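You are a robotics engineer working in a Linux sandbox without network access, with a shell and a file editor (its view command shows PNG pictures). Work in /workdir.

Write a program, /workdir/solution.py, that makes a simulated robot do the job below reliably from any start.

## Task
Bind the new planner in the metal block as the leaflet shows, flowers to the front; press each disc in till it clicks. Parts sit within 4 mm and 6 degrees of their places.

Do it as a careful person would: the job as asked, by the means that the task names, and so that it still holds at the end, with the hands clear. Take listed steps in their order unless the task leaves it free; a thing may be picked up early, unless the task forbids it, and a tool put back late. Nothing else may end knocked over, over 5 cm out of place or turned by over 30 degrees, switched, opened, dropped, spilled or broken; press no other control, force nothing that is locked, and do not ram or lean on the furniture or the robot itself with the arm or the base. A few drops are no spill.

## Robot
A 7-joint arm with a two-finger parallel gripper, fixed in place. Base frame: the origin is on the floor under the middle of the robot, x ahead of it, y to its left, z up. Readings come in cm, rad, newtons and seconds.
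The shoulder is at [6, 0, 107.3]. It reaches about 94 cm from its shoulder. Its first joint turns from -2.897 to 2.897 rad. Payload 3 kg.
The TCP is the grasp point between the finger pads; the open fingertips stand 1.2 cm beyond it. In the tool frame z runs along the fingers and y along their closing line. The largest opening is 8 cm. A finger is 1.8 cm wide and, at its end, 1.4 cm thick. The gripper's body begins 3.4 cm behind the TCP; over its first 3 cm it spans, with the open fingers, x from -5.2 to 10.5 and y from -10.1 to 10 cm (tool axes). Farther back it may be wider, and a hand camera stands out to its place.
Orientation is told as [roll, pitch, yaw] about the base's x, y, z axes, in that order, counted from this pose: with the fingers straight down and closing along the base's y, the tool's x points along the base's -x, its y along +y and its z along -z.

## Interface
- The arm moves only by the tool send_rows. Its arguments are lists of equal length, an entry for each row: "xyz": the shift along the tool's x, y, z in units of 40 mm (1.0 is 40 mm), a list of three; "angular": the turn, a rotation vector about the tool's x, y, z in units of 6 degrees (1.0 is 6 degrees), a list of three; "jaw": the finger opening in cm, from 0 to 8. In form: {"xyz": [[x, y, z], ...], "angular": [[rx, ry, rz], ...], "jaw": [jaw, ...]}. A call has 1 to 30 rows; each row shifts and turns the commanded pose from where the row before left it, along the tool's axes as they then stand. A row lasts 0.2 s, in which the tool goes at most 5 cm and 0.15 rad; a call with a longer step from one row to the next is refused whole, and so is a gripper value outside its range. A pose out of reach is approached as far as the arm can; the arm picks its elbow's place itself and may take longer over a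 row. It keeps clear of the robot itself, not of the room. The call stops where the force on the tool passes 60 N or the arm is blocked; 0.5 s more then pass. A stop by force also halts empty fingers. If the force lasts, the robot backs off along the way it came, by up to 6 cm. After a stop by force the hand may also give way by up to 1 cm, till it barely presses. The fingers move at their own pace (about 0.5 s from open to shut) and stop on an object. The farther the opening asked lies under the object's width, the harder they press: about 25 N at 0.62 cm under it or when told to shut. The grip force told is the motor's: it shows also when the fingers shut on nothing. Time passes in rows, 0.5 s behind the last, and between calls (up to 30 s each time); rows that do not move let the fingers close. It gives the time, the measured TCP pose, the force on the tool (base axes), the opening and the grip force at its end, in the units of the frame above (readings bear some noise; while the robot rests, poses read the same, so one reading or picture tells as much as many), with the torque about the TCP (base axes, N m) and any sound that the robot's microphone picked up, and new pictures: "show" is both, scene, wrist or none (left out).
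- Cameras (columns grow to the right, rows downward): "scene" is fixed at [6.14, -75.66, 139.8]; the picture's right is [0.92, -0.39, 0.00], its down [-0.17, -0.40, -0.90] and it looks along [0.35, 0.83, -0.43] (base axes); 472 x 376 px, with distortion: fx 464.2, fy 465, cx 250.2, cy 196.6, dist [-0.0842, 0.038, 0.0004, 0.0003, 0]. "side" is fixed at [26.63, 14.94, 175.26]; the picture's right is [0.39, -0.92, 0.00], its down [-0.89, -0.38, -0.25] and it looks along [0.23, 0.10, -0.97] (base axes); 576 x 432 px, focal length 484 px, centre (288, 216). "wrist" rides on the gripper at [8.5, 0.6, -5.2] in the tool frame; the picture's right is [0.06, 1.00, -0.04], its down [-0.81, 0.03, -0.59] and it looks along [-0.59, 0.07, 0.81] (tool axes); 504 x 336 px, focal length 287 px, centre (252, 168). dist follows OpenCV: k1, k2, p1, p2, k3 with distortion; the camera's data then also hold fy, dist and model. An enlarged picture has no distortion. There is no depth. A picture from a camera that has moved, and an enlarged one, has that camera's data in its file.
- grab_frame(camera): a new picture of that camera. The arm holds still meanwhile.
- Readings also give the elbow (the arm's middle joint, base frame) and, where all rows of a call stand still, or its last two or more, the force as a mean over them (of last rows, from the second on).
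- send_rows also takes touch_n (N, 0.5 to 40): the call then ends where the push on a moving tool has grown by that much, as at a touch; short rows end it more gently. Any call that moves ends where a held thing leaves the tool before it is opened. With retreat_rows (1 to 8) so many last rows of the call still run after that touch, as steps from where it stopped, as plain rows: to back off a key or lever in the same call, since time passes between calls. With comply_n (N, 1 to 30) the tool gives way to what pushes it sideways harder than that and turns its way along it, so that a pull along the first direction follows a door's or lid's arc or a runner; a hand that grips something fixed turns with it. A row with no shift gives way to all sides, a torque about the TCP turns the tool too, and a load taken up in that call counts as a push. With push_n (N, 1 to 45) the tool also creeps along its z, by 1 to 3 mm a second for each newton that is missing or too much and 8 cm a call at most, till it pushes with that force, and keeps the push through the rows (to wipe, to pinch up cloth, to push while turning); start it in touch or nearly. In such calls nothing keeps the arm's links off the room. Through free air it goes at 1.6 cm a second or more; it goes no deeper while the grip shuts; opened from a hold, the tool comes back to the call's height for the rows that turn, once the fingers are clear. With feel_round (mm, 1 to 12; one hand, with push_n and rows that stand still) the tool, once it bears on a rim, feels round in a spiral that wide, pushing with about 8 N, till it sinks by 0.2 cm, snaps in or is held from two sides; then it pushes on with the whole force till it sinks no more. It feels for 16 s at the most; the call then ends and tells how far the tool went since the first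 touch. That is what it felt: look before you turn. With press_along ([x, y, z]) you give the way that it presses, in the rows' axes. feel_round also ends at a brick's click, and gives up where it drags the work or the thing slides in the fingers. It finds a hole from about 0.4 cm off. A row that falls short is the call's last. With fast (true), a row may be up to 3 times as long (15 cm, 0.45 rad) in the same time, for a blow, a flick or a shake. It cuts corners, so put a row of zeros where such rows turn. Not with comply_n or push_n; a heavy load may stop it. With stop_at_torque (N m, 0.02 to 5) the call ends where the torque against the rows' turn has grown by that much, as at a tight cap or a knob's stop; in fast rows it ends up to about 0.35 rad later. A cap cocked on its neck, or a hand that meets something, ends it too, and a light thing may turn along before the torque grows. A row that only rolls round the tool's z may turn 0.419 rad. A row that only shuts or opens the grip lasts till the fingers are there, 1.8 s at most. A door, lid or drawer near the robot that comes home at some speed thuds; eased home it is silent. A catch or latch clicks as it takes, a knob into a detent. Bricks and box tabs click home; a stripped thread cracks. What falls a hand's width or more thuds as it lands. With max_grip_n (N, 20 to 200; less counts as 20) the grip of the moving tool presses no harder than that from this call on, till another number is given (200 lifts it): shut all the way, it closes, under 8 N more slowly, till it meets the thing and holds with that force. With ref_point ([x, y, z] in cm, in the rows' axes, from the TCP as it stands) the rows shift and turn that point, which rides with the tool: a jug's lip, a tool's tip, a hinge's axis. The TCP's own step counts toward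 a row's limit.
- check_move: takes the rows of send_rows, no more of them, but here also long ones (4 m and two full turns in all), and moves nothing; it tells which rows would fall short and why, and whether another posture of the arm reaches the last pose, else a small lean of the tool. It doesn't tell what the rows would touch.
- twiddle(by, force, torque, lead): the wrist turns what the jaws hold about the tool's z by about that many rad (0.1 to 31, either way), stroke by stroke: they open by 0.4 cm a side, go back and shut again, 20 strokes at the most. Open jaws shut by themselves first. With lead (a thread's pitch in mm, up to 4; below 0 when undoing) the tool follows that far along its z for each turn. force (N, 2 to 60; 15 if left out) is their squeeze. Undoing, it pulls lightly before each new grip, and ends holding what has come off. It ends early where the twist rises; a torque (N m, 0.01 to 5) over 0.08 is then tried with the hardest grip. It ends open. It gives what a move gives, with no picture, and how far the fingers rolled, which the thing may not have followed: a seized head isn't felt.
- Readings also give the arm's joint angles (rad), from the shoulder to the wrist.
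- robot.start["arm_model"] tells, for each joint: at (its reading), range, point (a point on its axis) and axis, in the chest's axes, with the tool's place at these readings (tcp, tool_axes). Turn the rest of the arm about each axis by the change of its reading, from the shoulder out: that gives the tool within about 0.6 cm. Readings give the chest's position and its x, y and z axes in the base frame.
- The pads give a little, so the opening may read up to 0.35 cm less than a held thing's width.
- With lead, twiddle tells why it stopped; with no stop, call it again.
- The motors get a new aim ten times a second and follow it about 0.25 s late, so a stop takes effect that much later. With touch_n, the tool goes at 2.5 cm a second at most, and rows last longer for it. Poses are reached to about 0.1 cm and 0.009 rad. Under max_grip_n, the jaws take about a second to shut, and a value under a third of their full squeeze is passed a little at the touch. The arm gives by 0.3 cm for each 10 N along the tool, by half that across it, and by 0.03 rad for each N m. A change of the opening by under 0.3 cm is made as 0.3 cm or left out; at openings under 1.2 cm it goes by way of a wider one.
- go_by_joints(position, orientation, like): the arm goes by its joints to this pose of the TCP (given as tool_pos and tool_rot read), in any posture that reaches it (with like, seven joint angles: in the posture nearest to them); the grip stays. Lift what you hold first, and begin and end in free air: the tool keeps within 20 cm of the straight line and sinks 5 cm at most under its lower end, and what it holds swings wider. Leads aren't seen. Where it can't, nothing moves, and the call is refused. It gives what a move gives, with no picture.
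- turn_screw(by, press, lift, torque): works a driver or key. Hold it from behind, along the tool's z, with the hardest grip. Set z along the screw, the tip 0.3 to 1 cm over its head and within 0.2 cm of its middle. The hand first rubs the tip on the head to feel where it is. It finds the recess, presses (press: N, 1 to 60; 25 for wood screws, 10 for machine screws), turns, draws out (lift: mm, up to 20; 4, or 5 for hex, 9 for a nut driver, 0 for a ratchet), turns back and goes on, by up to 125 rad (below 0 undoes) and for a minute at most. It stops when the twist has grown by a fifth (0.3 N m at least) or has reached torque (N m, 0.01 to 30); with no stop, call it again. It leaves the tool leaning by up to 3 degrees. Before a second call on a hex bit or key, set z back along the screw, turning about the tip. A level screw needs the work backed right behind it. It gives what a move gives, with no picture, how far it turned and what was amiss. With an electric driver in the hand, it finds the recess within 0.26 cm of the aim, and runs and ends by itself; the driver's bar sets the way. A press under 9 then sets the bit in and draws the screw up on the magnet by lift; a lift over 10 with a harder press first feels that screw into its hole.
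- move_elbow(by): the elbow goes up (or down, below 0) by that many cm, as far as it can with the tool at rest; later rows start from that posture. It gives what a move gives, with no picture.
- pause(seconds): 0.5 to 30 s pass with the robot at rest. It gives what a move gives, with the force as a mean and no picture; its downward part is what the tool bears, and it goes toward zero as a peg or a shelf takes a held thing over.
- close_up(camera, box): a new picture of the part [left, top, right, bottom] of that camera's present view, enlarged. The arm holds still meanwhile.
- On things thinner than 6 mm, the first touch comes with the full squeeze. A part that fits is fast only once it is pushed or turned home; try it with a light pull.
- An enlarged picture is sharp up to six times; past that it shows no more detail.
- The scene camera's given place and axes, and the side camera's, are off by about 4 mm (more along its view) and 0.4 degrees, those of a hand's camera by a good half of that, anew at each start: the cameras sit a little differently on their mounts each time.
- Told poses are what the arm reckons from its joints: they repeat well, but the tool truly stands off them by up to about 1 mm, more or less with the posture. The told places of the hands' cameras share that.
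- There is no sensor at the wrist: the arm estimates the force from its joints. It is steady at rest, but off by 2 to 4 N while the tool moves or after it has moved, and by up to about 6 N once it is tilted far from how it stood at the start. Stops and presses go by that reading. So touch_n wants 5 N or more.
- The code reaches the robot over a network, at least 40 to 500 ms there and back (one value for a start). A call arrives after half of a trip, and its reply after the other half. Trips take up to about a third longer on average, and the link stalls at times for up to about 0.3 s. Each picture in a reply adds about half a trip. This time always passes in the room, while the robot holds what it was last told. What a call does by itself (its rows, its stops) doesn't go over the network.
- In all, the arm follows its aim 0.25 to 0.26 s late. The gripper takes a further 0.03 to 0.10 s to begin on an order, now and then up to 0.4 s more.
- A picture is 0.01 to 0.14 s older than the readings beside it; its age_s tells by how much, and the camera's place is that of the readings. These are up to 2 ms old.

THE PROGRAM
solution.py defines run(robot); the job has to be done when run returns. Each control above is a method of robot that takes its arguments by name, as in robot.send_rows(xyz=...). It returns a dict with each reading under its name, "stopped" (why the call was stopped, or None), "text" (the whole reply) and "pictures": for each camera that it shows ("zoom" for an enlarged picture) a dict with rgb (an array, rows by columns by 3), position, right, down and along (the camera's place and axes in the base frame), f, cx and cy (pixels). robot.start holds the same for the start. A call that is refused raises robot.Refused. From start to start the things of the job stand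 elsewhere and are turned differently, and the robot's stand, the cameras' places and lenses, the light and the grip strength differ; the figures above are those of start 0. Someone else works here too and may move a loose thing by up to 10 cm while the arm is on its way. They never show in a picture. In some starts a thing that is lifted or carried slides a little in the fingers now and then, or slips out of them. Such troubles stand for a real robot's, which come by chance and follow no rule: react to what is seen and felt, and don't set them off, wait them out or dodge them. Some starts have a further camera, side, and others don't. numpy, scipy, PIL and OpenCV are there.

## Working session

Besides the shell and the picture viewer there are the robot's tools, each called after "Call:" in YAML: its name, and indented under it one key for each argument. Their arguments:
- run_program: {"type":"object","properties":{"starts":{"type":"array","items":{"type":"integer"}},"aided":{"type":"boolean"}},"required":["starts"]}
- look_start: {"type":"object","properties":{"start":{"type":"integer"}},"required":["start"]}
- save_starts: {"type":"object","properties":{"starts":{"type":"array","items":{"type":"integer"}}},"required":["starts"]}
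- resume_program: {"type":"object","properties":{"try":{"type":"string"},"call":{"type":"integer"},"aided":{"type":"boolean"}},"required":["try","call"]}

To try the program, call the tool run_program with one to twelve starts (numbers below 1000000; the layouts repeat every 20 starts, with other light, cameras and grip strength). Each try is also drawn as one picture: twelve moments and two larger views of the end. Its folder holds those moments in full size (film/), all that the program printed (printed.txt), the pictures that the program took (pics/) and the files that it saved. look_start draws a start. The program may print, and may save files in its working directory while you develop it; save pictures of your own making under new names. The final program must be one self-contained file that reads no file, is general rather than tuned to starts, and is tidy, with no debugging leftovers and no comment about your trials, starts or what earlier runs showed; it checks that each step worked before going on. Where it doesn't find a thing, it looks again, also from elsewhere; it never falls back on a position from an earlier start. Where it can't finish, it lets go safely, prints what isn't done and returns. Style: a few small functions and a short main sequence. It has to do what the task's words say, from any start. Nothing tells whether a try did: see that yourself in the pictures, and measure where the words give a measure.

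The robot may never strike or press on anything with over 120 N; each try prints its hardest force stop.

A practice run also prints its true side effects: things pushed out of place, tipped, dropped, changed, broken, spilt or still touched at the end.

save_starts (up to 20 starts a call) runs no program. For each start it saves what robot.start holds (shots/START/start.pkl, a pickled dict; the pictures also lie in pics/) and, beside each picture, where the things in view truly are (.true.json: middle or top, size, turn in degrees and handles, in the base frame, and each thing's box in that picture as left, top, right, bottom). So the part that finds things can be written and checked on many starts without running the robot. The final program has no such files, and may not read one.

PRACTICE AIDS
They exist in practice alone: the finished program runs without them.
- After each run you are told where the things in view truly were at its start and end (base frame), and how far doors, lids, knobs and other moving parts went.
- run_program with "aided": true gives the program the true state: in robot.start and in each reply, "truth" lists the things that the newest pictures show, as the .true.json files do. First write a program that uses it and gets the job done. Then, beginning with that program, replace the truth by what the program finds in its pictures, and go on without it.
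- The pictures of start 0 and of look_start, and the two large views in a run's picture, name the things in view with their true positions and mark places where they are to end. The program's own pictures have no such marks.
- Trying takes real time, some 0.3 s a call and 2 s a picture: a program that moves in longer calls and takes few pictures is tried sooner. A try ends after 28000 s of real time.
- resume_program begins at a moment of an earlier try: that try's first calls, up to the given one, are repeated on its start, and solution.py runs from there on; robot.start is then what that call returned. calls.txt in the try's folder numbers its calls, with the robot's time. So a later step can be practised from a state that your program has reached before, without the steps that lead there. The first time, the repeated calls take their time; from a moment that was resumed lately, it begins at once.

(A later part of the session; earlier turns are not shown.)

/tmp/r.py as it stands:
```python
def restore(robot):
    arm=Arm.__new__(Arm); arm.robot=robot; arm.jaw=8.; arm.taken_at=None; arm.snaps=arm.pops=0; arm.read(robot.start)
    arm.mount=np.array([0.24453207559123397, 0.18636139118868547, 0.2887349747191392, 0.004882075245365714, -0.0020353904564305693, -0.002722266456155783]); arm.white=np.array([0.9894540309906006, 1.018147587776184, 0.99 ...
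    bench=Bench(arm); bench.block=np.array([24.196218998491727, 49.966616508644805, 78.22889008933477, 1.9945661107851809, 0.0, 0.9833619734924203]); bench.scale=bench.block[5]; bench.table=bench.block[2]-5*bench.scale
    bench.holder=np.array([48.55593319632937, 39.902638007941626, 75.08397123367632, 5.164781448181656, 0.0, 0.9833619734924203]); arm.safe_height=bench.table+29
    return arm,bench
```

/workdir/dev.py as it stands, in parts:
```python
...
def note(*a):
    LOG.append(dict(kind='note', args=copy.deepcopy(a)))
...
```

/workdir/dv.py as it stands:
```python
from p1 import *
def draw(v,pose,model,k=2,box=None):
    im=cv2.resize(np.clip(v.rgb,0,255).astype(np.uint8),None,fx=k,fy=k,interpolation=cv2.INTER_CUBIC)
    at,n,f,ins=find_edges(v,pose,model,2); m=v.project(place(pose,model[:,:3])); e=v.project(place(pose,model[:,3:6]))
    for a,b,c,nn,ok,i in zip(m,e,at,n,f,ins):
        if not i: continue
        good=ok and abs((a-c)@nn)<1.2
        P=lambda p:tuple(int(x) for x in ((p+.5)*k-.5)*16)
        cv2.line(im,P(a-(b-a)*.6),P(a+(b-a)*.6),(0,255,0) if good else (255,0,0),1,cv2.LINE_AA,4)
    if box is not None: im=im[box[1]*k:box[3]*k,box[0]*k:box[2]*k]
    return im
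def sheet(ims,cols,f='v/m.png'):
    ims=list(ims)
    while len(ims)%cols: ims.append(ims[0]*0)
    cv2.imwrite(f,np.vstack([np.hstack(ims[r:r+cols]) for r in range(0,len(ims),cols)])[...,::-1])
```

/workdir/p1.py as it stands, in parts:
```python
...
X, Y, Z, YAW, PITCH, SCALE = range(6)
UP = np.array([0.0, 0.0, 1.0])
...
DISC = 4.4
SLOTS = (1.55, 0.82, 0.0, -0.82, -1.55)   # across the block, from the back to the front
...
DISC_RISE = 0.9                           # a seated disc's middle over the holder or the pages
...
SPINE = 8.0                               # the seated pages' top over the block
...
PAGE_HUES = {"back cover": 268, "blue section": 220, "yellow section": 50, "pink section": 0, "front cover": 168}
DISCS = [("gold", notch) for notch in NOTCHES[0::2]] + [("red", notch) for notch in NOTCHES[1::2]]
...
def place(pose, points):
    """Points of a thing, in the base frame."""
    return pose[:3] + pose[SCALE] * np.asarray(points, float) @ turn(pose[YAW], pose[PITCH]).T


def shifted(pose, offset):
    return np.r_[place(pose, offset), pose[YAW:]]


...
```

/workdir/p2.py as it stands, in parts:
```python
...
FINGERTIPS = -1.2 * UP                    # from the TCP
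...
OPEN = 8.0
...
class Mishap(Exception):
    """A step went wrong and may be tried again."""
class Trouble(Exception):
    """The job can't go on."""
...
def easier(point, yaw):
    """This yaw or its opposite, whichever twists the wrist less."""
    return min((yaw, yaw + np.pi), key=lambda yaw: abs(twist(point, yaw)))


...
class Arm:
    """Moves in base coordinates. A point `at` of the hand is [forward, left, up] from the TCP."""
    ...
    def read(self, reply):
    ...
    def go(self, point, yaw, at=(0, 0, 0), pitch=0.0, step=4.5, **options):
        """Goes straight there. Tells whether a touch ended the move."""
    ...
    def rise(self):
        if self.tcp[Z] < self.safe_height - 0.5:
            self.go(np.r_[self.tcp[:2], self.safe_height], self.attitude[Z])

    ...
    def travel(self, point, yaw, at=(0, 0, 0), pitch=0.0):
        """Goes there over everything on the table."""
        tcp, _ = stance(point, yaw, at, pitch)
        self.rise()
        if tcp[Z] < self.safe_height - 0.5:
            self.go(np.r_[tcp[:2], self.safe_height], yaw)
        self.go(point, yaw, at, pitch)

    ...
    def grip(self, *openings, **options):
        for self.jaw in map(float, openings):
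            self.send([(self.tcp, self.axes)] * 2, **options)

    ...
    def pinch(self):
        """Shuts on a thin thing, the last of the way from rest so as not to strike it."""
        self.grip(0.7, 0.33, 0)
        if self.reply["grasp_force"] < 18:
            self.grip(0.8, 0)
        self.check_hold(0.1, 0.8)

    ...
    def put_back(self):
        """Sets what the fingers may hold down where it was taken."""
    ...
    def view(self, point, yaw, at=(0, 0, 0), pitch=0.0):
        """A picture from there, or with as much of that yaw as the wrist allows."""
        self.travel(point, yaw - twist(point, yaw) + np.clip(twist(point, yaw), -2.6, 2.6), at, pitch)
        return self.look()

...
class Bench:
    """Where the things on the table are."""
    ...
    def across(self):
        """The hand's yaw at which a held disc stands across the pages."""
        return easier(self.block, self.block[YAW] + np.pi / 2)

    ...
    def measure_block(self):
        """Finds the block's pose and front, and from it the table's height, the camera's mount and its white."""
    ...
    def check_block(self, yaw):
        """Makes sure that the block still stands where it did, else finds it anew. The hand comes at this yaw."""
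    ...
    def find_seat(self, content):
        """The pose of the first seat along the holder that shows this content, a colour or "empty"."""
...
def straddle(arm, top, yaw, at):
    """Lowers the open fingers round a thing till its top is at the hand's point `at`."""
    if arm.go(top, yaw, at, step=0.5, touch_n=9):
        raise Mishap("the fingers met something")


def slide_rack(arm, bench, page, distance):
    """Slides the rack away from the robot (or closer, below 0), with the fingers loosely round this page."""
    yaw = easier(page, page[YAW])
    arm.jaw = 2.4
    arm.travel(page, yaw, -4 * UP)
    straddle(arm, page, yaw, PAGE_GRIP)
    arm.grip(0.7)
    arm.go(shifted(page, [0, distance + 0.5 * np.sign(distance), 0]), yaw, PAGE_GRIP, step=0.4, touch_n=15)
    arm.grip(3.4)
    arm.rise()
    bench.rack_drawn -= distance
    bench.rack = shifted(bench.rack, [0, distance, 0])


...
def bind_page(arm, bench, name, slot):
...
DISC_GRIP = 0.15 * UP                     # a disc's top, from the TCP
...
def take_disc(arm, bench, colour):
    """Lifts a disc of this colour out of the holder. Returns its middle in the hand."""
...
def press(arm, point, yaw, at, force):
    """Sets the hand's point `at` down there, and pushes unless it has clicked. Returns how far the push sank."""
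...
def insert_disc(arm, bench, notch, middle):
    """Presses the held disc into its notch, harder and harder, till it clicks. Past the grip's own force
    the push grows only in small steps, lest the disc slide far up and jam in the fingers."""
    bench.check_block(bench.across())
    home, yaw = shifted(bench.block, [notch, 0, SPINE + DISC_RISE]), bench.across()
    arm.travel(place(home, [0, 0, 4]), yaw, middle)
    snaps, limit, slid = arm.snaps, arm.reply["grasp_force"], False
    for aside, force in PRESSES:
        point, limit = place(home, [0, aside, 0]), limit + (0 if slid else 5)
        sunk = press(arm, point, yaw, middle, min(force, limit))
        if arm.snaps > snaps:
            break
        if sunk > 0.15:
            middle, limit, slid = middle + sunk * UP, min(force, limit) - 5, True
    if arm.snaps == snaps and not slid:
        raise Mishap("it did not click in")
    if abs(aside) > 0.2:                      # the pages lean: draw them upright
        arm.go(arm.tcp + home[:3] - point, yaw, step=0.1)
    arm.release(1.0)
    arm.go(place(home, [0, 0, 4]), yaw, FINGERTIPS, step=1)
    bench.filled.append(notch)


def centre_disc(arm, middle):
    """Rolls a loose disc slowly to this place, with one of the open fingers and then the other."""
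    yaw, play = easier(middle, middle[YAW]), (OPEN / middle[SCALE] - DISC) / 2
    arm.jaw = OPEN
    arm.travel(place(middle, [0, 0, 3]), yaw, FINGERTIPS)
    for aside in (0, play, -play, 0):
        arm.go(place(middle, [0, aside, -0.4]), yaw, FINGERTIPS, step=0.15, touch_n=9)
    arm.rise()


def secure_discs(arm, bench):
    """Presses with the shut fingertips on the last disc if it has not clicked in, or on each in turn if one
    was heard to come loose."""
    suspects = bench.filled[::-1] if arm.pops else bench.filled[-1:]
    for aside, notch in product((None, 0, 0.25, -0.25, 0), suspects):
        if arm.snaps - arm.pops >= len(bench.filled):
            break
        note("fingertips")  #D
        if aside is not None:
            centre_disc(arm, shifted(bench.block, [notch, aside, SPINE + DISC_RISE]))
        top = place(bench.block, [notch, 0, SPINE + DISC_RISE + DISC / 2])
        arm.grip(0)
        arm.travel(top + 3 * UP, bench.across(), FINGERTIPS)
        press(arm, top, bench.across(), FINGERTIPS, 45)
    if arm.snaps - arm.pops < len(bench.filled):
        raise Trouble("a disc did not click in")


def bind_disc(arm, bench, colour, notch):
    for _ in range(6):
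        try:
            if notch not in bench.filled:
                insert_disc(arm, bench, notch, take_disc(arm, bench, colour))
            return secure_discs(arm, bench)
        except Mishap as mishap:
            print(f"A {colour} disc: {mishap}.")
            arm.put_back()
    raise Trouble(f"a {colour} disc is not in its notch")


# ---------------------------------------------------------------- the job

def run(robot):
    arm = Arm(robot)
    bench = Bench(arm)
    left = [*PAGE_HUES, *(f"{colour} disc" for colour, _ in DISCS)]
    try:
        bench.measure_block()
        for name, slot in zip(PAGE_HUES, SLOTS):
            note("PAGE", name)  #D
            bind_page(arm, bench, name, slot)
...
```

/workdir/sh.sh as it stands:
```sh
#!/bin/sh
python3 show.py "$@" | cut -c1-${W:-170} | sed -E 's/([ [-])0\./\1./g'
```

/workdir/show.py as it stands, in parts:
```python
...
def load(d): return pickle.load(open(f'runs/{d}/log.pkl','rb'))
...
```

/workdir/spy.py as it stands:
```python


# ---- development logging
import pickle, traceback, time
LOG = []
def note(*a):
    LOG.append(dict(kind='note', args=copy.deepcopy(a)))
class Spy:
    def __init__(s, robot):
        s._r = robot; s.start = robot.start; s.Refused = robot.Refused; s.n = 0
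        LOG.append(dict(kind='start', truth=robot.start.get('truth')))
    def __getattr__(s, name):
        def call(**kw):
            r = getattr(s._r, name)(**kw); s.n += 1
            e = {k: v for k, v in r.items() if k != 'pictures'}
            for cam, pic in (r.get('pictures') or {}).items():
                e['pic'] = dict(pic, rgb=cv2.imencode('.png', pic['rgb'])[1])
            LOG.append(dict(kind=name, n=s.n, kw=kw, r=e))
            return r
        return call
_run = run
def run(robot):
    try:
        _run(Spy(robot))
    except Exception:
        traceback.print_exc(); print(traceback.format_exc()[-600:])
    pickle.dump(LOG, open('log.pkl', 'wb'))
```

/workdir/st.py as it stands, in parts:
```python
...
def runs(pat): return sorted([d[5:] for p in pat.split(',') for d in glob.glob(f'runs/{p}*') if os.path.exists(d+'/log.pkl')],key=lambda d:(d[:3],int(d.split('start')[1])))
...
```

```bash
cd /workdir && sed -n 15,350p p2.py
```

```text
class Mishap(Exception):
    """A step went wrong and may be tried again."""


class Trouble(Exception):
    """The job can't go on."""


def azimuth(point):
    return np.arctan2(point[Y] - SHOULDER[Y], point[X] - SHOULDER[X])


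def radius(point):
    return np.hypot(*(point[:2] - SHOULDER[:2]))


def twist(point, yaw):
    """How far the last joint stands from the middle of its range."""
    return wrap(yaw - azimuth(point) - np.pi / 4)


def easier(point, yaw):
    """This yaw or its opposite, whichever twists the wrist less."""
    return min((yaw, yaw + np.pi), key=lambda yaw: abs(twist(point, yaw)))


def hand_axes(attitude):
    """Forward, left and up of the hand, for its tilt about x and y and its yaw."""
    return Rotation.from_rotvec(attitude * [1, 1, 0]).as_matrix() @ turn(attitude[Z])


def stance(point, yaw, at, pitch):
    """The TCP and attitude that bring the hand's point `at` to `point`; it leans only as reach demands."""
    outward = heading(azimuth(point))
    yaw = azimuth(point) + np.pi / 4 + twist(point, yaw)
    for lean in np.arange(0, 1.2, 0.003):
        attitude = pitch * heading(yaw + np.pi / 2) - lean * np.cross(UP, outward) + yaw * UP
        axes = hand_axes(attitude)
        tcp = point[:3] - axes @ at
        aside = np.cross(axes[:, Z], np.cross(tcp - SHOULDER, axes[:, Z]))
        wrist = tcp + 20.7 * axes[:, Z] - 8.8 * aside / np.linalg.norm(aside)
        if np.linalg.norm(wrist - SHOULDER) < ARM_LENGTH:
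            break
    return tcp, attitude


class Arm:
    """Moves in base coordinates. A point `at` of the hand is [forward, left, up] from the TCP."""

    def __init__(self, robot):
        self.robot = robot
        self.jaw = OPEN
        self.taken_at = None                  # TCP and yaw where the thing in the fingers was gripped
        self.snaps = self.pops = 0            # how often a disc was heard to click in, and to come loose
        self.mount, self.white = np.zeros(6), np.ones(3)
        self.read(robot.start)
        self.eye = (robot.start["pictures"]["wrist"]["position"] - self.tcp) @ self.axes
        self.safe_height = SHOULDER[Z]

    def listen(self, reply):
        heard = str(reply.get("heard"))
        self.snaps += heard.count("snap") + heard.count("click")
        self.pops += heard.count("pop")
        return reply

    def read(self, reply):
        self.reply = self.listen(reply)
        self.tcp = np.array(reply["tool_pos"], float)
        self.axes = Rotation.from_euler("xyz", reply["tool_rot"]).as_matrix()
        tilt = np.cross(UP, self.axes[:, Z]) / np.sinc(np.arccos(min(self.axes[Z, Z], 1)) / np.pi)
        level = hand_axes(tilt).T @ self.axes
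        joints = reply["joint angles"]
        wound = joints[0] + joints[2] - joints[6]
        self.attitude = tilt + UP * (wound + wrap(np.arctan2(level[Y, X], level[X, X]) - wound))

    def send(self, stances, **options):
        """Runs through these (TCP, hand axes), a row each."""
        steps = list(zip([(self.tcp, self.axes), *stances], stances))
        self.read(self.robot.send_rows(
            xyz=[(TOOL_AXES @ a.T @ (q - p) / 4).tolist() for (p, a), (q, _) in steps],
            angular=[(TOOL_AXES @ Rotation.from_matrix(a.T @ b).as_rotvec(degrees=True) / 6).tolist()
                     for (_, a), (_, b) in steps],
            jaw=[self.jaw] * len(steps), **options))
        if self.taken_at and self.reply["width"] < self.jaw + 0.1:
            self.taken_at = None
            raise Mishap("it slipped from the fingers")

    def go(self, point, yaw, at=(0, 0, 0), pitch=0.0, step=4.5, **options):
        """Goes straight there. Tells whether a touch ended the move."""
        tcp, attitude = stance(point, yaw, at, pitch)
        if abs(wrap(attitude[Z] - self.attitude[Z])) < 0.2:
            attitude[Z] = self.attitude[Z] + wrap(attitude[Z] - self.attitude[Z])
        while True:
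            distance, angle = np.linalg.norm(tcp - self.tcp), np.linalg.norm(attitude - self.attitude)
            count = int(max(distance / step, angle / 0.13)) + 1
            path = zip(np.linspace(self.tcp, tcp, count + 1), np.linspace(self.attitude, attitude, count + 1))
            self.send([(p, hand_axes(a)) for p, a in path][1:31], **options)
            if count <= 30 or self.reply["stopped"]:
                return bool(self.reply["stopped"])

    def rise(self):
        if self.tcp[Z] < self.safe_height - 0.5:
            self.go(np.r_[self.tcp[:2], self.safe_height], self.attitude[Z])

    def untwist(self):
        """Brings the elbow, which drifts aside over many moves, back into the arm's plane."""
        joints = np.array(self.reply["joint angles"])
        if abs(joints[2]) > 0.5:
            joints[[0, 2, 4, 6]] = azimuth(self.tcp), 0, 0, azimuth(self.tcp) - self.attitude[Z]
            with suppress(self.robot.Refused):
                self.read(self.robot.go_by_joints(
                    position=self.reply["tool_pos"], orientation=self.reply["tool_rot"], like=joints.tolist()))

    def travel(self, point, yaw, at=(0, 0, 0), pitch=0.0):
        """Goes there over everything on the table."""
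        tcp, _ = stance(point, yaw, at, pitch)
        self.rise()
        if tcp[Z] < self.safe_height - 0.5:
            self.go(np.r_[tcp[:2], self.safe_height], yaw)
        self.go(point, yaw, at, pitch)

    def settle(self, point, yaw, at):
        """Works off the last millimetre by which the hand's point `at` misses its aim."""
        aim = stance(point, yaw, at, 0.0)[1][Z]
        for _ in range(8):
            miss = point[:3] - self.tcp - self.axes @ at
            askew = wrap(aim - self.attitude[Z])
            along, across, up = abs(miss @ self.axes) + [0, 4.5 * abs(askew), 0]
            off = max(0.92 * along, across, up / 8)
            if not 0.055 < off < 0.6:
                break
            self.send([(self.tcp + 0.8 * miss, self.axes @ turn(0.8 * askew))])
        note("settled", miss @ self.axes, askew)  #D
        if off > 0.3:
            raise Mishap("the hand did not get there")

    def grip(self, *openings, **options):
        for self.jaw in map(float, openings):
            self.send([(self.tcp, self.axes)] * 2, **options)

    def check_hold(self, narrowest, widest):
        if not narrowest < self.reply["width"] < widest:
            self.release(widest + 0.9)
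            raise Mishap("the fingers missed it")
        self.taken_at = self.tcp, self.attitude[Z]

    def pinch(self):
        """Shuts on a thin thing, the last of the way from rest so as not to strike it."""
        self.grip(0.7, 0.33, 0)
        if self.reply["grasp_force"] < 18:
            self.grip(0.8, 0)
        self.check_hold(0.1, 0.8)

    def release(self, *openings):
        self.taken_at = None
        self.grip(*openings, max_grip_n=200)

    def put_back(self):
        """Sets what the fingers may hold down where it was taken."""
        if self.taken_at:
            tcp, yaw = self.taken_at
            with suppress(Mishap):
                self.travel(tcp + 5 * UP, yaw)
                self.settle(tcp + 5 * UP, yaw, np.zeros(3))
                self.go(tcp, yaw, step=0.2, touch_n=9)
            self.release(self.reply["width"] + 1.3)

    def look(self):
        reply = self.listen(self.robot.grab_frame(camera="wrist"))
        return View(reply["pictures"]["wrist"], self.mount, self.white)

    def view(self, point, yaw, at=(0, 0, 0), pitch=0.0):
        """A picture from there, or with as much of that yaw as the wrist allows."""
        self.travel(point, yaw - twist(point, yaw) + np.clip(twist(point, yaw), -2.6, 2.6), at, pitch)
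        return self.look()

    def view_past_load(self, *where):
        view = self.view(*where)
        return view.without(self.tcp + LOAD @ self.axes.T)


# ---------------------------------------------------------------- finding things

class Bench:
    """Where the things on the table are."""

    def __init__(self, arm):
        self.arm = arm
        self.table, self.scale = 74.0, 1.0    # rough, till the block is measured
        self.block = self.rack = self.holder = None
        self.rack_drawn = 0.0                 # how far the rack has been drawn closer
        self.filled = []                      # the notches that have a disc
        self.overview = []

    def across(self):
        """The hand's yaw at which a held disc stands across the pages."""
        return easier(self.block, self.block[YAW] + np.pi / 2)

    def along_holder(self):
        """The hand's yaw along the holder: toward the block if the wrist allows, for room to lean back."""
        holder, way = self.holder, (self.block - self.holder)[:3]
        return max(holder[YAW] + np.r_[0, np.pi], key=lambda yaw: way @ heading(yaw) - twist(holder, yaw) ** 4)

    def guesses(self, what, last, spot, least, nearest=42):
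        """Likely poses of a thing: where it was, where the overview shows it, then from new overviews."""
        if last is not None:
            yield last
        for reach, first in ((0, 0), (52, -5), (58, -22)):
            if reach:
                sweep = np.radians(np.arange(first, 120, 35))[::1 if azimuth(self.arm.tcp) < 0.8 else -1]
                self.overview = [self.arm.view(SHOULDER + reach * heading(yaw) + 17 * UP, yaw, pitch=0.35)
                                 for yaw in sweep]
            score, pose = best((score, pose) for score, pose in map(spot, self.overview)
                               if score > least and nearest < radius(pose) < 90)
            note("guess", what, reach, score, pose)  #D
            if score:
                yield np.r_[pose[:SCALE], self.scale]
        raise Trouble(f"the {what} was not found")

    def circle_block(self, pose):
        """Views from all sides, and among them those of the block's -y and +y flanks."""
        steep, level = [], {}
        for quarter in sorted((-1, 0, 1, 2), key=lambda k: twist(pose, pose[YAW] + k * np.pi / 2)):
            yaw = pose[YAW] + quarter * np.pi / 2
            if quarter % 2:
                steep.append(self.arm.view(pose, yaw, (8, 0, -26), 0.6))
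            level[quarter] = self.arm.view(pose, yaw, (4 * (quarter % 2), 0, -13))
        return [*steep, *level.values()], (level[1], level[-1])

    def measure_block(self):
        """Finds the block's pose and front, and from it the table's height, the camera's mount and its white."""
        arm = self.arm
        for pose in self.guesses("block", None, lambda view: spot_block(view, self.table), 0.5):
            views, flanks = self.circle_block(pose)
            sights = [(view, BLOCK_OUTLINE) for view in views]
            arm.mount[:] = 0
            _, pose = fit(sights, pose, [2, 2, 2, 0.1, 0, 0.05], (24, 16))
            share, pose = fit(sights, pose, [1, 1, 1, 0.05, 0, 0.05], (16, 8, 4, 2, 2), MOUNT_SLACK)
            front, back = (label_brightness(view, pose, side) for view, side in zip(flanks, (-1, 1)))
            note("block", share, pose, arm.mount, {-1: front, 1: back})  #D
            if share > 0.6 and abs(front - back) > 0.12:
                break
        pose[YAW] += np.pi * (back < front)
        self.block, self.scale = pose, pose[SCALE]
        self.table = pose[Z] - BLOCK[Z] * self.scale
        grey = np.array([view.colour(pose, grid(np.arange(-9, 10), [-3.2, 3.2])) for view in views])
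        arm.white = np.median(grey / grey.mean(1, keepdims=True), 0)
        note("white", arm.white)  #D
        self.overview = [view.altered(rgb=view.rgb / arm.white) for view in self.overview]
        arm.safe_height = self.table + 29

    def spot_rack(self, view):
        area, pose = spot_rack(view, self.table, self.block)
        if area > 0.08:
            tops = np.r_[pose[:2], self.table + 13 * self.scale, 0, 0, self.scale]
            score, edge = best(notched_edges(view, tops, COVER, np.radians(np.arange(0, 180, 2))))
            if score > 0.25:
                return area + score, np.r_[pose[:2], self.table, edge[YAW:]]
        return 0, None

    def find_pages(self, name):
        """The pages in the rack: this one, and those that come after it."""
        names = list(PAGE_HUES)[list(PAGE_HUES).index(name):]
        for rack in self.guesses(name, self.rack, self.spot_rack, 0):
            rack[YAW] = azimuth(rack) - np.pi / 2 + wrap(rack[YAW] + np.pi / 2 - azimuth(rack), np.pi)
            for distance in (8, 15):
                pages = read_rack(self.arm.view(rack, rack[YAW] + np.pi / 2, (distance, 0, -32)), rack, names)
                self.arm.untwist()
                if name in pages:
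                    self.rack = np.mean(list(pages.values()), 0)
                    self.rack[Z] = self.table
                    return pages

    def moved(self, pose):
        """Whether this pose of the block is another than the known one."""
        return np.abs(place(pose, STACK) - place(self.block, STACK)).max() > 0.3

    def check_block(self, yaw):
        """Makes sure that the block still stands where it did, else finds it anew. The hand comes at this yaw."""
        arm, guess = self.arm, self.block
        aside = -3.7 * (arm.eye[Y] + arm.mount[X])   # a held page then hides only the slots
        share, pose = fit_block([arm.view_past_load(guess, yaw, (5, aside, guess[Z] - arm.safe_height))], guess)
        note("check block", share, (pose - self.block)[:3] @ turn(pose[YAW]), pose[YAW] - self.block[YAW])  #D
        if share > 0.6 and not self.moved(pose):
            return
        for height in (28, 28, 32, 28, 30):
            views = [arm.view_past_load(guess, guess[YAW] + side * np.pi / 2, (8, 0, -height), 0.6)
                     for side in (-1, 1)]
            share, pose = fit_block(views, spot_moved_block(views, self.block))
            note("refind", share, pose)  #D
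            if share > 0.75 and np.linalg.norm(pose[:2] - guess[:2]) < 2:
                self.block = pose
                return
            guess = pose
        raise Trouble("the block was not found")

    def find_seat(self, content):
        """The pose of the first seat along the holder that shows this content, a colour or "empty"."""
        height = self.table + HOLDER[Z] * self.scale
        for guess in self.guesses(f"{content} seat", self.holder, lambda view: spot_holder(view, self.table), 0.4):
            above = self.arm.view(guess, easier(guess, guess[YAW] + np.pi / 2), (8, 0, -28), 0.6)
            self.arm.untwist()
            seen = spot_holder(above, self.table)[1]
            starts = [np.r_[pose[:2], height, easier(pose, pose[YAW] + np.pi / 2) - np.pi / 2, 0, self.scale]
                      for pose in (seen, guess) if np.linalg.norm(pose[:2] - guess[:2]) < 12]
            front = self.arm.view(starts[0], starts[0][YAW] + np.pi / 2, (4, 0, -17))
            share, pose = best(fit_holder(front, start) for start in starts)
            note("holder", share, pose)  #D
            if share > 0.8:
                self.holder = pose
                for seat in SEATS * np.cos(self.along_holder() - pose[YAW]):
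                    if read_seat((above, front), pose, seat) == content:
                        return shifted(pose, [seat, 0, DISC_RISE])

    def find_flat_disc(self):
        for guess in self.guesses("missing disc", None, lambda view: spot_flat_disc(view, self.table), 0.76, 30):
            above = self.arm.view(guess, azimuth(guess), (8, 0, -24), 0.6)
            share, disc = fit([(above, FLAT_DISC)], guess, [1, 1, 0, 0, 0, 0.03], (12, 6, 3, 2))
            note("flat", share, guess, disc)  #D
            if share > 0.7:
                return disc

    def crowding(self, point, yaw):
        """How much the block and the holder are in the way of the hand down there."""
        hand = point[:3] + HAND @ turn(yaw).T
        near = [np.exp(-gaps(*box, hand)).sum() for box in ((self.block, BLOCK), (self.holder, HOLDER))]
        return np.dot(near, (3, 1)) + 0.05 * abs(twist(point, yaw))


# ---------------------------------------------------------------- pages

PAGE_GRIP = 0.7 * UP                      # a page's top, from the TCP
UPRIGHT_REACH = 79.5                      # with the fingers straight down
NUDGES = ((0, 0), (0, 0), (0, 0.13), (0, -0.13), (0.25, 0), (-0.25, 0),   # along and across a slot, in turn
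          (0, 0.26), (0, -0.26), (0.5, 0), (-0.5, 0))
```

```bash
cd /workdir && cat mk.py e16.py && cat > ed25.py <<'EOF'
s = open('p2.py').read()
a = s.index('def secure_discs'); b = s.index('    arm.rise()\n    arm.jaw = arm.jaw and OPEN')
new = '''def secure_discs(arm, bench):
    """Presses with the shut fingertips on the last disc if it has not clicked in, or on each in turn if one
    was heard to come loose. A notch where they meet nothing counts as empty again."""
    suspects = bench.filled[::-1] if arm.pops else bench.filled[-1:]
    for aside, notch in product((None, 0, 0.25, -0.25, 0), suspects):
        if notch not in bench.filled or arm.snaps - arm.pops >= len(bench.filled):
            continue
        note("fingertips")  #D
        if aside is not None:
            bench.check_block(bench.across())
            centre_disc(arm, shifted(bench.block, [notch, aside, SPINE + DISC_RISE]))
        top = place(bench.block, [notch, 0, SPINE + DISC_RISE + DISC / 2])
        arm.travel(top + 3 * UP, bench.across(), FINGERTIPS)
        arm.grip(0)
        press(arm, top, bench.across(), FINGERTIPS, 45)
        if (arm.tcp + FINGERTIPS - top)[Z] < -0.6:
            bench.filled.remove(notch)
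    if arm.snaps - arm.pops < len(bench.filled):
        raise Trouble("a disc did not click in")


def bind_disc(arm, bench, colour, notch):
    for _ in range(6):
        try:
            if notch not in bench.filled:
                insert_disc(arm, bench, notch, take_disc(arm, bench, colour))
            secure_discs(arm, bench)
            if notch in bench.filled:
                return
        except Mishap as mishap:
            print(f"A {colour} disc: {mishap}.")
            arm.put_back()
            if notch not in bench.filled and np.hypot(*(arm.tcp - place(bench.block, [notch, 0, 0]))[:2]) < 3:
                bench.filled.append(notch)    # it may have fallen into its notch
    raise Trouble(f"a {colour} disc is not in its notch")


# ---------------------------------------------------------------- the job

def run(robot):
    arm = Arm(robot)
    bench = Bench(arm)
    left = list(PAGE_HUES)
    try:
        bench.measure_block()
        for name, slot in zip(PAGE_HUES, SLOTS):
            note("PAGE", name)  #D
            bind_page(arm, bench, name, slot)
            left.remove(name)
        for colour, notch in 2 * DISCS:       # the second round refills any notch that has lost its disc
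            note("DISC", colour, notch)  #D
            bind_disc(arm, bench, colour, notch)
    except (Trouble, robot.Refused) as trouble:
        left += [f"{colour} disc" for colour, notch in DISCS if notch not in bench.filled[:arm.snaps - arm.pops]]
        print(f"Stopped: {trouble}. Not done: {', '.join(left)}.")
        arm.put_back()
'''
open('p2.py', 'w').write(s[:a] + new + s[b:])
EOF
python3 ed25.py && grep -n "^DISCS" p1.py p2.py
python3 - <<'EOF'
import st, glob, pickle, numpy as np
import inspect
print(inspect.getsource(st)[:1500])
EOF
```

```text
# mk.py RUN : prints a restore(robot) that rebuilds arm and bench of that run, for resume experiments
from st import *
L=load(sys.argv[1]); b=notes(L,'block')[-1]; block=b[1].copy(); block[3]+=np.pi*(b[3][1]<b[3][-1]); w=notes(L,'white')[-1][0]
H=[a[1] for a in notes(L,'holder') if a[0]>.8][0]
print(f'''
def restore(robot):
    arm=Arm.__new__(Arm); arm.robot=robot; arm.jaw=8.; arm.taken_at=None; arm.snaps=arm.pops=0; arm.read(robot.start)
    arm.mount=np.array({b[2].tolist()}); arm.white=np.array({w.tolist()}); arm.eye=np.array([-8.5,.6,5.2])
    bench=Bench(arm); bench.block=np.array({block.tolist()}); bench.scale=bench.block[5]; bench.table=bench.block[2]-5*bench.scale
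    bench.holder=np.array({H.tolist()}); arm.safe_height=bench.table+29
    return arm,bench
''')

def _run(robot):
    arm,bench=restore(robot)
    note("block",1,bench.block,arm.mount,{-1:0,1:1})
    try:
        for colour,notch in DISCS:
            note("DISC", colour, notch); bind_disc(arm,bench,colour,notch)
    except Trouble as t: print(t); arm.put_back()
    arm.rise()
p1.py:34:DISCS = [("gold", notch) for notch in NOTCHES[0::2]] + [("red", notch) for notch in NOTCHES[1::2]]
from show import *
import glob,os
def runs(pat): return sorted([d[5:] for p in pat.split(',') for d in glob.glob(f'runs/{p}*') if os.path.exists(d+'/log.pkl')],key=lambda d:(d[:3],int(d.split('start')[1])))
def notes(L,key): return [e['args'][1:] for e in L if e['kind']=='note' and e['args'][0]==key]
def g(x): return f(np.round(x,2)).replace('0.','.') if np.max(np.abs(x))<10 else f(np.round(x,1))
from dv import *
def walk(d,key):
    """yields (n, view, last send_rows reply, note args, block, truth) at each note `key`"""
    L=load(d); b=notes(L,'block')[-1]; block=b[1].copy(); block[3]+=np.pi*(b[3][1]<b[3][-1]); w=notes(L,'white'); w=w[-1][0] if w else 1.
    for e in L:
        if e['kind']=='send_rows': r=e['r']
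        if e['kind']=='grab_frame': p=e
        if e['kind']=='note' and e['args'][0]==key: yield p['n'],View(pic(p),b[2].copy(),w),r,e['args'][1:],block,p['r'].get('truth')
```

```bash
cd /workdir && cat > t63.py <<'EOF'
from st import *
for d in runs(sys.argv[1]):
    L=load(d); tips=False; out=[]
    for e in L:
        if e['kind']=='note':
            if e['args'][0]=='fingertips': tips=True
            if e['args'][0]=='touch' and tips: out.append(round(float(e['args'][2][2]),2)); tips=False
    if out: print(d,out[:14])
EOF
python3 t63.py 056,057,058,059; grep -n "^43[5-9]\|^ *43[5-9]" runs/059_start278/calls.txt | cut -c1-150
cat > e20.py <<'EOF'

def _run(robot):
    arm,bench=restore(robot)
    note("block",1,bench.block,arm.mount,{-1:0,1:1})
    bench.filled=[n for _,n in DISCS[:5]]; arm.snaps=5; arm.jaw=0.
    global take_disc
    real=take_disc
    def once(*a):
        global take_disc
        take_disc=real
        raise Mishap("it slipped from the fingers")
    take_disc=once
    try:
        for colour,notch in 2*DISCS:
            note("DISC", colour, notch); bind_disc(arm,bench,colour,notch)
    except Trouble as t: print(t); arm.put_back()
    arm.rise()
    print(arm.snaps,arm.pops,len(bench.filled))
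    arm.view(bench.block, bench.across(), (8, 0, -28), 0.6)
EOF
python3 mk.py 059_start278 > /tmp/r.py; cat p1.py p2.py spy.py /tmp/r.py e20.py > solution.py; python3 -c "import solution"
```

```text
056_start130 [0.0, -0.15, -0.12]
056_start334 [-0.01, 0.06, 0.05, -0.93, -1.0, -0.97, -0.88, -0.78, -1.03, -0.95]
057_start259 [0.04, 0.05, 0.05, 0.05, 0.03, 0.05, 0.01]
058_start259 [0.05, 0.05, 0.05, -1.01, -0.72, -0.83, -0.98, -0.86]
059_start278 [-0.1, -0.17, -0.19, -0.09, -0.09, -0.08, -0.1, -0.19, -0.19, -0.08, -0.07, -0.08, -0.07, -0.19]
059_start334 [-0.01, -0.01, 0.09, 0.07, 0.07, 0.06, 0.08, 0.02, 0.08, 0.02]
435:435 716.3 s send_rows
436:436 717.3 s send_rows
437:437 718.0 s send_rows
438:438 719.1 s send_rows
439:439 722.7 s send_rows
```

```bash
cd /workdir && sed -i 's/(arm.tcp + FINGERTIPS - top)\[Z\] < -0.6/(arm.tcp + FINGERTIPS - top)[Z] < -0.5/' p2.py && cat p1.py p2.py spy.py /tmp/r.py e20.py > solution.py
```

```text
(no output)
```

Call:
resume_program:
  try: "059_start278"
  call: 437
  aided: true

```text
start 278: the program ran to its end; ended at 1095 s after 212 calls; force stops 0; side effects: bind disc3 on the floor; picture: runs/060_start278/film.png
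truly, at the start (base frame, cm): binding block middle [35.8, 44.1, 77.4], turned 46.0 degrees; front cover middle [24.0, 74.0, 81.9], turned -51.0 degrees; pink section middle [27.3, 76.7, 81.5], turned -51.0 degrees; yellow section middle [17.5, 68.7, 81.5], turned 129.0 degrees; blue section middle [30.5, 79.4, 81.5], turned -51.0 degrees; back cover middle [20.7, 71.3, 81.9], turned -51.0 degrees; binding disc middle [48.5, 25.0, 77.6], turned -55.0 degrees; binding disc middle [56.1, 14.4, 77.6], turned -55.0 degrees; binding disc middle [50.4, 22.4, 77.6], turned -55.0 degrees; binding disc middle [58.0, 11.8, 77.6], turned -55.0 degrees; binding disc middle [52.3, 19.7, 77.6], turned -55.0 degrees; binding disc middle [59.9, 9.1, 77.6], turned -55.0 degrees; binding disc middle [54.2, 17.1, 77.6], turned -55.0 degrees; disc rack middle [54.1, 17.0, 75.7], turned -55.0 degrees
truly, at the end (base frame, cm): binding block middle [35.8, 44.0, 77.4], turned 46.0 degrees; front cover middle [37.1, 42.8, 81.9], turned 46.0 degrees; pink section middle [36.5, 43.5, 82.3], turned -134.0 degrees; yellow section middle [35.8, 44.0, 82.3], turned 46.0 degrees; blue section middle [35.3, 44.6, 82.3], turned -134.0 degrees; back cover middle [34.6, 45.2, 81.9], turned -134.0 degrees; binding disc middle [41.3, 49.8, 89.4], turned 46.0 degrees; binding disc middle [39.5, 47.9, 89.4], turned 46.0 degrees; binding disc middle [37.6, 45.9, 89.4], turned 47.0 degrees; binding disc middle [208.3, -108.7, 1.0], turned 127.0 degrees; binding disc middle [33.9, 42.1, 89.4], turned 46.0 degrees; binding disc middle [32.1, 40.2, 89.4], turned 46.0 degrees; binding disc middle [30.2, 38.3, 89.4], turned 46.0 degrees; page rack middle [23.2, 73.8, 76.5], turned -49.0 degrees
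A red disc: it slipped from the fingers.
the missing disc was not found
7 1 6
```

```bash
cd /workdir; ./sh.sh 060_start278 0 70 | cut -c1-200; python3 t58.py 060 full
```

```text
0 block 1 [35.772 44.054 80.05 .811 . 1.056] [-.124 .323 -.817 .004 .003 -.004] {-1:0 1:1}
0 DISC gold -7.62
0 DISC gold -2.54
0 DISC gold 2.54
0 DISC gold 7.62
0 DISC red -5.08
0 DISC red .
0 fingertips
13 settled [.08 -.032 -.042] -.004
14   > 735.4 [35.84, 44.18, 92.76] [.0, .005, 2.386] F [-.2, -1.1, 2.3] w .0 ["stopped in row 23: the force on the tool changed by as much as was asked; the commanded
14 touch False [.072 .122 -.208]
15 load 43.5 .12
16 fingertips
19 check block 1. [-.065 -.063 .] .003
33 settled [.018 .019 -.012] -.002
34   > 777.8 [35.81, 44.03, 92.78] [.0, .003, 2.383] F [-.2, -.7, 1.7] w .0 ["stopped in row 23: the force on the tool changed by as much as was asked; the commanded
34 touch False [.04 -.026 -.188]
35 load 43.2 .12
36 fingertips
39 check block 1. [-.048 -.065 .] .002
50 settled [.009 -.005 -.002] .001
51   > 818.2 [35.81, 44.07, 92.8] [.0, -.004, 2.381] F [-.4, .5, 2.0] w .0 ["stopped in row 23: the force on the tool changed by as much as was asked; the commanded 
51 touch False [.034 .02 -.168]
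52 load 43.1 .17
53 fingertips
56 check block 1. [-.056 -.051 .] .002
67 settled [-.026 -.032 .038] .004
68   > 858.4 [35.76, 44.19, 92.78] [-.002, .002, 2.388] F [-.5, -1.0, 2.8] w .0 ["stopped in row 24: the force on the tool changed by as much as was asked; the comman
68 touch False [-.009 .136 -.188]
69   > 859.6 [35.64, 44.07, 92.72] [-.026, .0, 2.39] F [-.2, 1.2, 44.8] w .0 ['heard: snap']
69 load 44.8 .06
70 DISC red 5.08
060_start278
 0:
 0:
 0:
 0:
 0:
 0: | tips y.50/.02 L44 | tips y.50/.03 L43 | tips y.50/-.31 L43 | tips y-.21/-.38 <snap> L45
 70: <pop> y.08/-.45 b.06 L29 y.08/-.45 b.04 L42 y.00/-.46 b.05 L44 y.22/-.48 b.08 L47 y.00/-.53 b.07 L47 y.43/-.26 b.13 L47 y-.28/-.19 b.12 <snap> L46 | tips y.00/-.16 L44 | tips y-1.70/.01 L2 <thud, thud>
 155:
 155:
 155:
 155:
 155:
 155:
```

```bash
cd /workdir && python3 t62.py 060_start278 1-3 12-36 42-52 60-71 | cut -c1-120; cat t62.py
```

```text
1 tcp [0. -0.1 15.7] F [-1 -1 -1] w0.00 D [-.02 -.2 1.25] 4 oth [.01] ye ('[.02]', 0) 
2 tcp [0.1 -0. 15.8] F [-1 -1  0] w0.00 D [-.02 -.2 1.25] 4 oth [.01] ye ('[.02]', 0) 
3 tcp [-.05 .06 7.86] F [-1 -2  2] w0.00 D [-.02 -.2 1.25] 4 oth [.01] ye ('[.02]', 0) 
12 tcp [-.04 -.08 7.56] F [ 0 -1  0] w0.00 D [-.02 -.2 1.25] 4 oth [.01] ye ('[.02]', 0) 
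13 tcp [.03 .08 7.55] F [ 0 -1  1] w0.00 D [-.02 -.2 1.25] 4 oth [.01] ye ('[.02]', 0) 
14 tcp [.14 .04 4.71] F [-1 -1  2] w0.00 D [-.01 .51 1.25] 13 oth [.03] ye ('[.02]', 0) 
15 tcp [-.08 -.03 4.59] F [-2 -3 44] w0.00 D [-.08 .44 1.15] 12 oth [.01] ye ('[.02]', 0) 
16 tcp [-. .07 4.7] F [-1  0  6] w0.00 D [-.08 .44 1.25] 15 oth [-.1] ye ('[-.06]', 0) 
17 tcp [-0. 0. 15.4] F [0 0 0] w0.00 D [-.01 .51 1.25] 15 oth [-.] ye ('[.02]', 0) 
18 tcp [-1.8 -5. 15.7] F [-1  0  0] w0.00 D [-2.71 .01 1.35] 4 oth [.1] ye ('[.02]', 0) 
20 tcp [0.1 0. 15.8] F [ 0 -2  0] w8.01 D [-.01 .51 1.25] 15 oth [-.] ye ('[.02]', 0) 
21 tcp [-.03 -.03 5.71] F [1 0 1] w8.01 D [-.01 .51 1.25] 15 oth [-.] ye ('[.02]', 0) 
22 tcp [-.05 .01 2.17] F [ 1 -1  1] w8.01 D [-.01 .51 1.25] 15 oth [-.] ye ('[.02]', 0) 
23 tcp [-.08 1.64 2.13] F [ 0 -1  0] w8.01 D [-.01 .51 1.25] 15 oth [-.] ye ('[.02]', 0) 
24 tcp [-.06 -1.54 2.12] F [-1  1  1] w8.01 D [-.01 .23 1.25] 13 oth [-.23] ye ('[-.06]', 1) 
25 tcp [.06 .02 2.11] F [ 0 -2  1] w8.01 D [-.01 .51 1.25] 14 oth [.03] ye ('[.08]', 0) 
26 tcp [0.1 -0.1 15.7] F [0 0 0] w8.01 D [-.01 .51 1.25] 14 oth [.03] ye ('[.08]', 0) 
27 tcp [0.1 0. 15.7] F [ 0 -1  1] w8.01 D [-.01 .51 1.25] 14 oth [.03] ye ('[.08]', 0) 
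28 tcp [-.05 -.01 7.93] F [0 0 1] w8.01 D [-.01 .51 1.25] 14 oth [.03] ye ('[.08]', 0) 
29 tcp [-.05 -.03 7.91] F [0 0 1] w0.00 D [-.01 .51 1.25] 14 oth [.03] ye ('[.08]', 0) 
30 tcp [.07 -.02 7.5] F [0 0 1] w0.00 D [-.01 .51 1.25] 14 oth [.03] ye ('[.08]', 0) 
31 tcp [-.09 .07 7.51] F [0 0 0] w0.00 D [-.01 .51 1.25] 14 oth [.03] ye ('[.08]', 0) 
32 tcp [.07 -.02 7.51] F [0 0 0] w0.00 D [-.01 .51 1.25] 14 oth [.03] ye ('[.08]', 0) 
33 tcp [.02 -.02 7.53] F [0 0 0] w0.00 D [-.01 .51 1.25] 14 oth [.03] ye ('[.08]', 0) 
34 tcp [.01 -.04 4.73] F [-1  0  2] w0.00 D [-.01 .51 1.25] 15 oth [.04] ye ('[.08]', 0) 
35 tcp [-.15 -.18 4.61] F [-2 -4 43] w0.00 D [-.08 .44 1.15] 13 oth [.06] ye ('[.08]', 0) 
36 tcp [.05 -.02 4.72] F [-2 -1  6] w0.00 D [-.01 .51 1.25] 16 oth [-.09] ye ('[-.06]', 1) 
42 tcp [-.03 .28 2.19] F [-1  0  2] w7.98 D [-.01 .51 1.25] 16 oth [.01] ye ('[.02]', 0) 
43 tcp [.01 2.01 2.24] F [-1  0  0] w7.98 D [-.01 .51 1.25] 16 oth [.01] ye ('[.02]', 0) 
44 tcp [-.04 -1.49 2.19] F [1 0 0] w7.98 D [-.01 .23 1.25] 15 oth [-.28] ye ('[-.06]', 1) 
45 tcp [-.04 .35 2.22] F [-1 -1  0] w7.98 D [-.01 .51 1.25] 22 oth [-.28] ye ('[-.06]', 1) 
46 tcp [-0. 0.4 15.8] F [0 0 0] w7.98 D [-.01 .51 1.25] 22 oth [-.28] ye ('[-.06]', 1) 
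47 tcp [-0.1 -0. 15.8] F [0 0 0] w7.98 D [-.01 .51 1.25] 22 oth [-.28] ye ('[-.06]', 1) 
48 tcp [.06 .02 7.89] F [0 0 1] w7.98 D [-.01 .51 1.25] 22 oth [-.28] ye ('[-.06]', 1) 
49 tcp [.04 .01 7.89] F [0 0 1] w0.00 D [-.01 .51 1.25] 22 oth [-.28] ye ('[-.06]', 1) 
50 tcp [-. -.01 7.52] F [0 0 1] w0.00 D [-.01 .51 1.25] 22 oth [-.28] ye ('[-.06]', 1) 
51 tcp [.04 -.02 4.75] F [0 1 2] w0.00 D [-.01 .51 1.25] 22 oth [-.3] ye ('[-.06]', 2) 
52 tcp [-.12 -.18 4.58] F [-1 -2 43] w0.00 D [-.08 .44 1.15] 19 oth [-.31] ye ('[-.06]', 2) 
60 tcp [.06 1.4 2.18] F [ 0 -1  0] w8.01 D [.06 .44 1.25] 22 oth [-.35] ye ('[-.13]', 2) 
61 tcp [.02 -2.06 2.22] F [0 1 1] w8.01 D [-.03 -.34 1.25] 10 oth [-.37] ye ('[-.13]', 2) 
62 tcp [.07 -.29 2.18] F [-1 -1  1] w8.01 D [-.02 -.2 1.25] 10 oth [-.33] ye ('[-.06]', 2) 
63 tcp [-0. -0.4 15.8] F [1 0 0] w8.01 D [-.02 -.2 1.25] 10 oth [-.33] ye ('[-.06]', 2) 
64 tcp [0. 0. 15.7] F [-1  0  0] w8.01 D [-.02 -.2 1.25] 10 oth [-.33] ye ('[-.06]', 2) 
65 tcp [.08 .07 7.92] F [-1 -1  1] w8.01 D [-.02 -.2 1.25] 10 oth [-.33] ye ('[-.06]', 2) 
66 tcp [.06 .03 7.91] F [-1 -1  1] w0.00 D [-.02 -.2 1.25] 10 oth [-.33] ye ('[-.06]', 2) 
67 tcp [-.03 .03 7.48] F [-1 -1  2] w0.00 D [-.02 -.2 1.25] 10 oth [-.33] ye ('[-.06]', 2) 
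68 tcp [.09 .1 4.73] F [-1  0  3] w0.00 D [-.02 -.2 1.25] 11 oth [-.37] ye ('[-.13]', 2) 
69 tcp [-.08 .11 4.67] F [ 1  1 45] w0.00 D [-.1 -.27 1.25] 12 oth [-.4] ye ('[-.13]', 2) snap
70 tcp [-.02 .06 4.72] F [-1 -1  8] w0.00 D [-.1 -.27 1.25] 12 oth [-.33] ye ('[-.06]', 2) 
71 tcp [-0. 0. 15.5] F [-1  0  1] w0.00 D [.02 -1.12 1.25] 7 oth [-.34] ye ('[-.13]', 2) pop
from st import *
from lib0 import thing
d=sys.argv[1]; L=load(d); b=notes(L,'block')[-1]; A=turn(b[1][3]+np.pi*(b[3][1]<b[3][-1])); tb=None
R=[tuple(map(int,a.split('-'))) for a in sys.argv[2:]]
for e in L:
    if e['kind']!='send_rows': continue
    r=e['r']; tb=(thing(r.get('truth') or [],'binding block') or [tb])[0]
    if any(lo<=e['n']<=hi for lo,hi in R):
        D=sorted([t for t in thing(r['truth'],'binding disc') if t['centre'][2]>tb['centre'][2]+8],key=lambda t:abs(((np.array(t['centre'])-r['tool_pos'])@A)[0]))
        P=[(np.array(t['centre'])-b[1][:3])@A for t in D]; ye=thing(r['truth'],'yellow section')
        print(e['n'],'tcp',g((np.array(r['tool_pos'])-b[1][:3])@A-[0,0,8]),'F',np.round(r['contact_force']@A).astype(int),f"w{r['width']:.2f}",'D',g(P[0]-[0,0,8]) if P else '',D[0]['tilt'] if D else '','oth',g(np.mean(P[1:],0)[1:2]) if P[1:] else '','ye',(g(((np.array(ye[0]['centre'])-b[1][:3])@A)[1:2]),ye[0]['tilt']) if ye else '',r.get('heard') or '')
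```

```bash
cd /workdir && sed -n 352,357p p2.py && cat > ed26.py <<'EOF'
s = open('p2.py').read()
def rep(a, b):
    global s
    assert s.count(a) == 1, a
    s = s.replace(a, b)
rep('''    arm.travel(place(home, [0, 0, 4]), yaw, middle)
''', '''    arm.travel(place(home, [0, 0, 6]), yaw, middle)
    if arm.go(place(home, [0, 0, 3.2]), yaw, middle, step=0.3, touch_n=9):
        raise Mishap("its notch was blocked")
''')
rep('''def centre_disc(''', '''def clear_notch(arm, bench, notch):
    """Takes a disc that may have fallen into this notch back to the holder."""
    seat = bench.find_seat("empty")
    top, yaw = place(bench.block, [notch, 0, SPINE + DISC_RISE + DISC / 2]), bench.across()
    arm.jaw = 1.7
    bench.check_block(yaw)
    arm.travel(top, yaw, -6 * UP)
    straddle(arm, top, yaw, DISC_GRIP)
    arm.pinch()
    arm.go(arm.tcp + 3 * UP, yaw, step=1)
    arm.taken_at = place(seat, [0, 0, DISC / 2]) - DISC_GRIP, easier(seat, seat[YAW] + np.pi / 2)
    arm.put_back()


def centre_disc(''')
rep('''    top, yaw = place(bench.block, [notch, 0, SPINE + DISC_RISE + DISC / 2]), bench.across()
    arm.jaw = 1.7
    bench.check_block(yaw)
''', '''    bench.check_block(bench.across())
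    top, yaw = place(bench.block, [notch, 0, SPINE + DISC_RISE + DISC / 2]), bench.across()
    arm.jaw = 1.7
''')
rep('''            arm.put_back()
            if notch not in bench.filled and np.hypot(*(arm.tcp - place(bench.block, [notch, 0, 0]))[:2]) < 3:
                bench.filled.append(notch)    # it may have fallen into its notch
''', '''            over_notch = np.hypot(*(arm.tcp - place(bench.block, [notch, 0, 0]))[:2]) < 3
            arm.put_back()
            if over_notch and notch not in bench.filled:
                with suppress(Mishap):
                    clear_notch(arm, bench, notch)
''')
open('p2.py', 'w').write(s)
EOF
python3 ed26.py && cat p1.py p2.py spy.py /tmp/r.py e20.py > solution.py && python3 -c "import solution"
```

```text
def straddle(arm, top, yaw, at):
    """Lowers the open fingers round a thing till its top is at the hand's point `at`."""
    if arm.go(top, yaw, at, step=0.5, touch_n=9):
        raise Mishap("the fingers met something")
```

Call:
resume_program:
  try: "059_start278"
  call: 437
  aided: true

```text
start 278: the program ran to its end; ended at 1037 s after 190 calls; force stops 0; side effects: none; picture: runs/061_start278/film.png
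truly, at the start (base frame, cm): binding block middle [35.8, 44.1, 77.4], turned 46.0 degrees; front cover middle [24.0, 74.0, 81.9], turned -51.0 degrees; pink section middle [27.3, 76.7, 81.5], turned -51.0 degrees; yellow section middle [17.5, 68.7, 81.5], turned 129.0 degrees; blue section middle [30.5, 79.4, 81.5], turned -51.0 degrees; back cover middle [20.7, 71.3, 81.9], turned -51.0 degrees; binding disc middle [48.5, 25.0, 77.6], turned -55.0 degrees; binding disc middle [56.1, 14.4, 77.6], turned -55.0 degrees; binding disc middle [50.4, 22.4, 77.6], turned -55.0 degrees; binding disc middle [58.0, 11.8, 77.6], turned -55.0 degrees; binding disc middle [52.3, 19.7, 77.6], turned -55.0 degrees; binding disc middle [59.9, 9.1, 77.6], turned -55.0 degrees; binding disc middle [54.2, 17.1, 77.6], turned -55.0 degrees; disc rack middle [54.1, 17.0, 75.7], turned -55.0 degrees
truly, at the end (base frame, cm): binding block middle [35.8, 44.1, 77.4], turned 46.0 degrees; front cover middle [36.9, 42.9, 81.9], turned 46.0 degrees; pink section middle [36.4, 43.5, 82.3], turned -133.0 degrees; yellow section middle [35.8, 44.0, 82.3], turned 46.0 degrees; blue section middle [35.1, 44.6, 82.3], turned -134.0 degrees; back cover middle [34.5, 45.2, 81.9], turned -134.0 degrees; binding disc middle [41.3, 49.8, 89.4], turned 47.0 degrees; binding disc middle [39.4, 47.9, 89.4], turned 47.0 degrees; binding disc middle [37.6, 45.9, 89.4], turned 47.0 degrees; binding disc middle [35.8, 44.0, 89.4], turned 47.0 degrees; binding disc middle [33.9, 42.1, 89.4], turned 46.0 degrees; binding disc middle [32.1, 40.1, 89.4], turned 47.0 degrees; binding disc middle [30.2, 38.2, 89.4], turned 47.0 degrees; page rack middle [23.2, 73.8, 76.5], turned -49.0 degrees
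A red disc: it slipped from the fingers.
A red disc: it slipped from the fingers.
7 0 7
```

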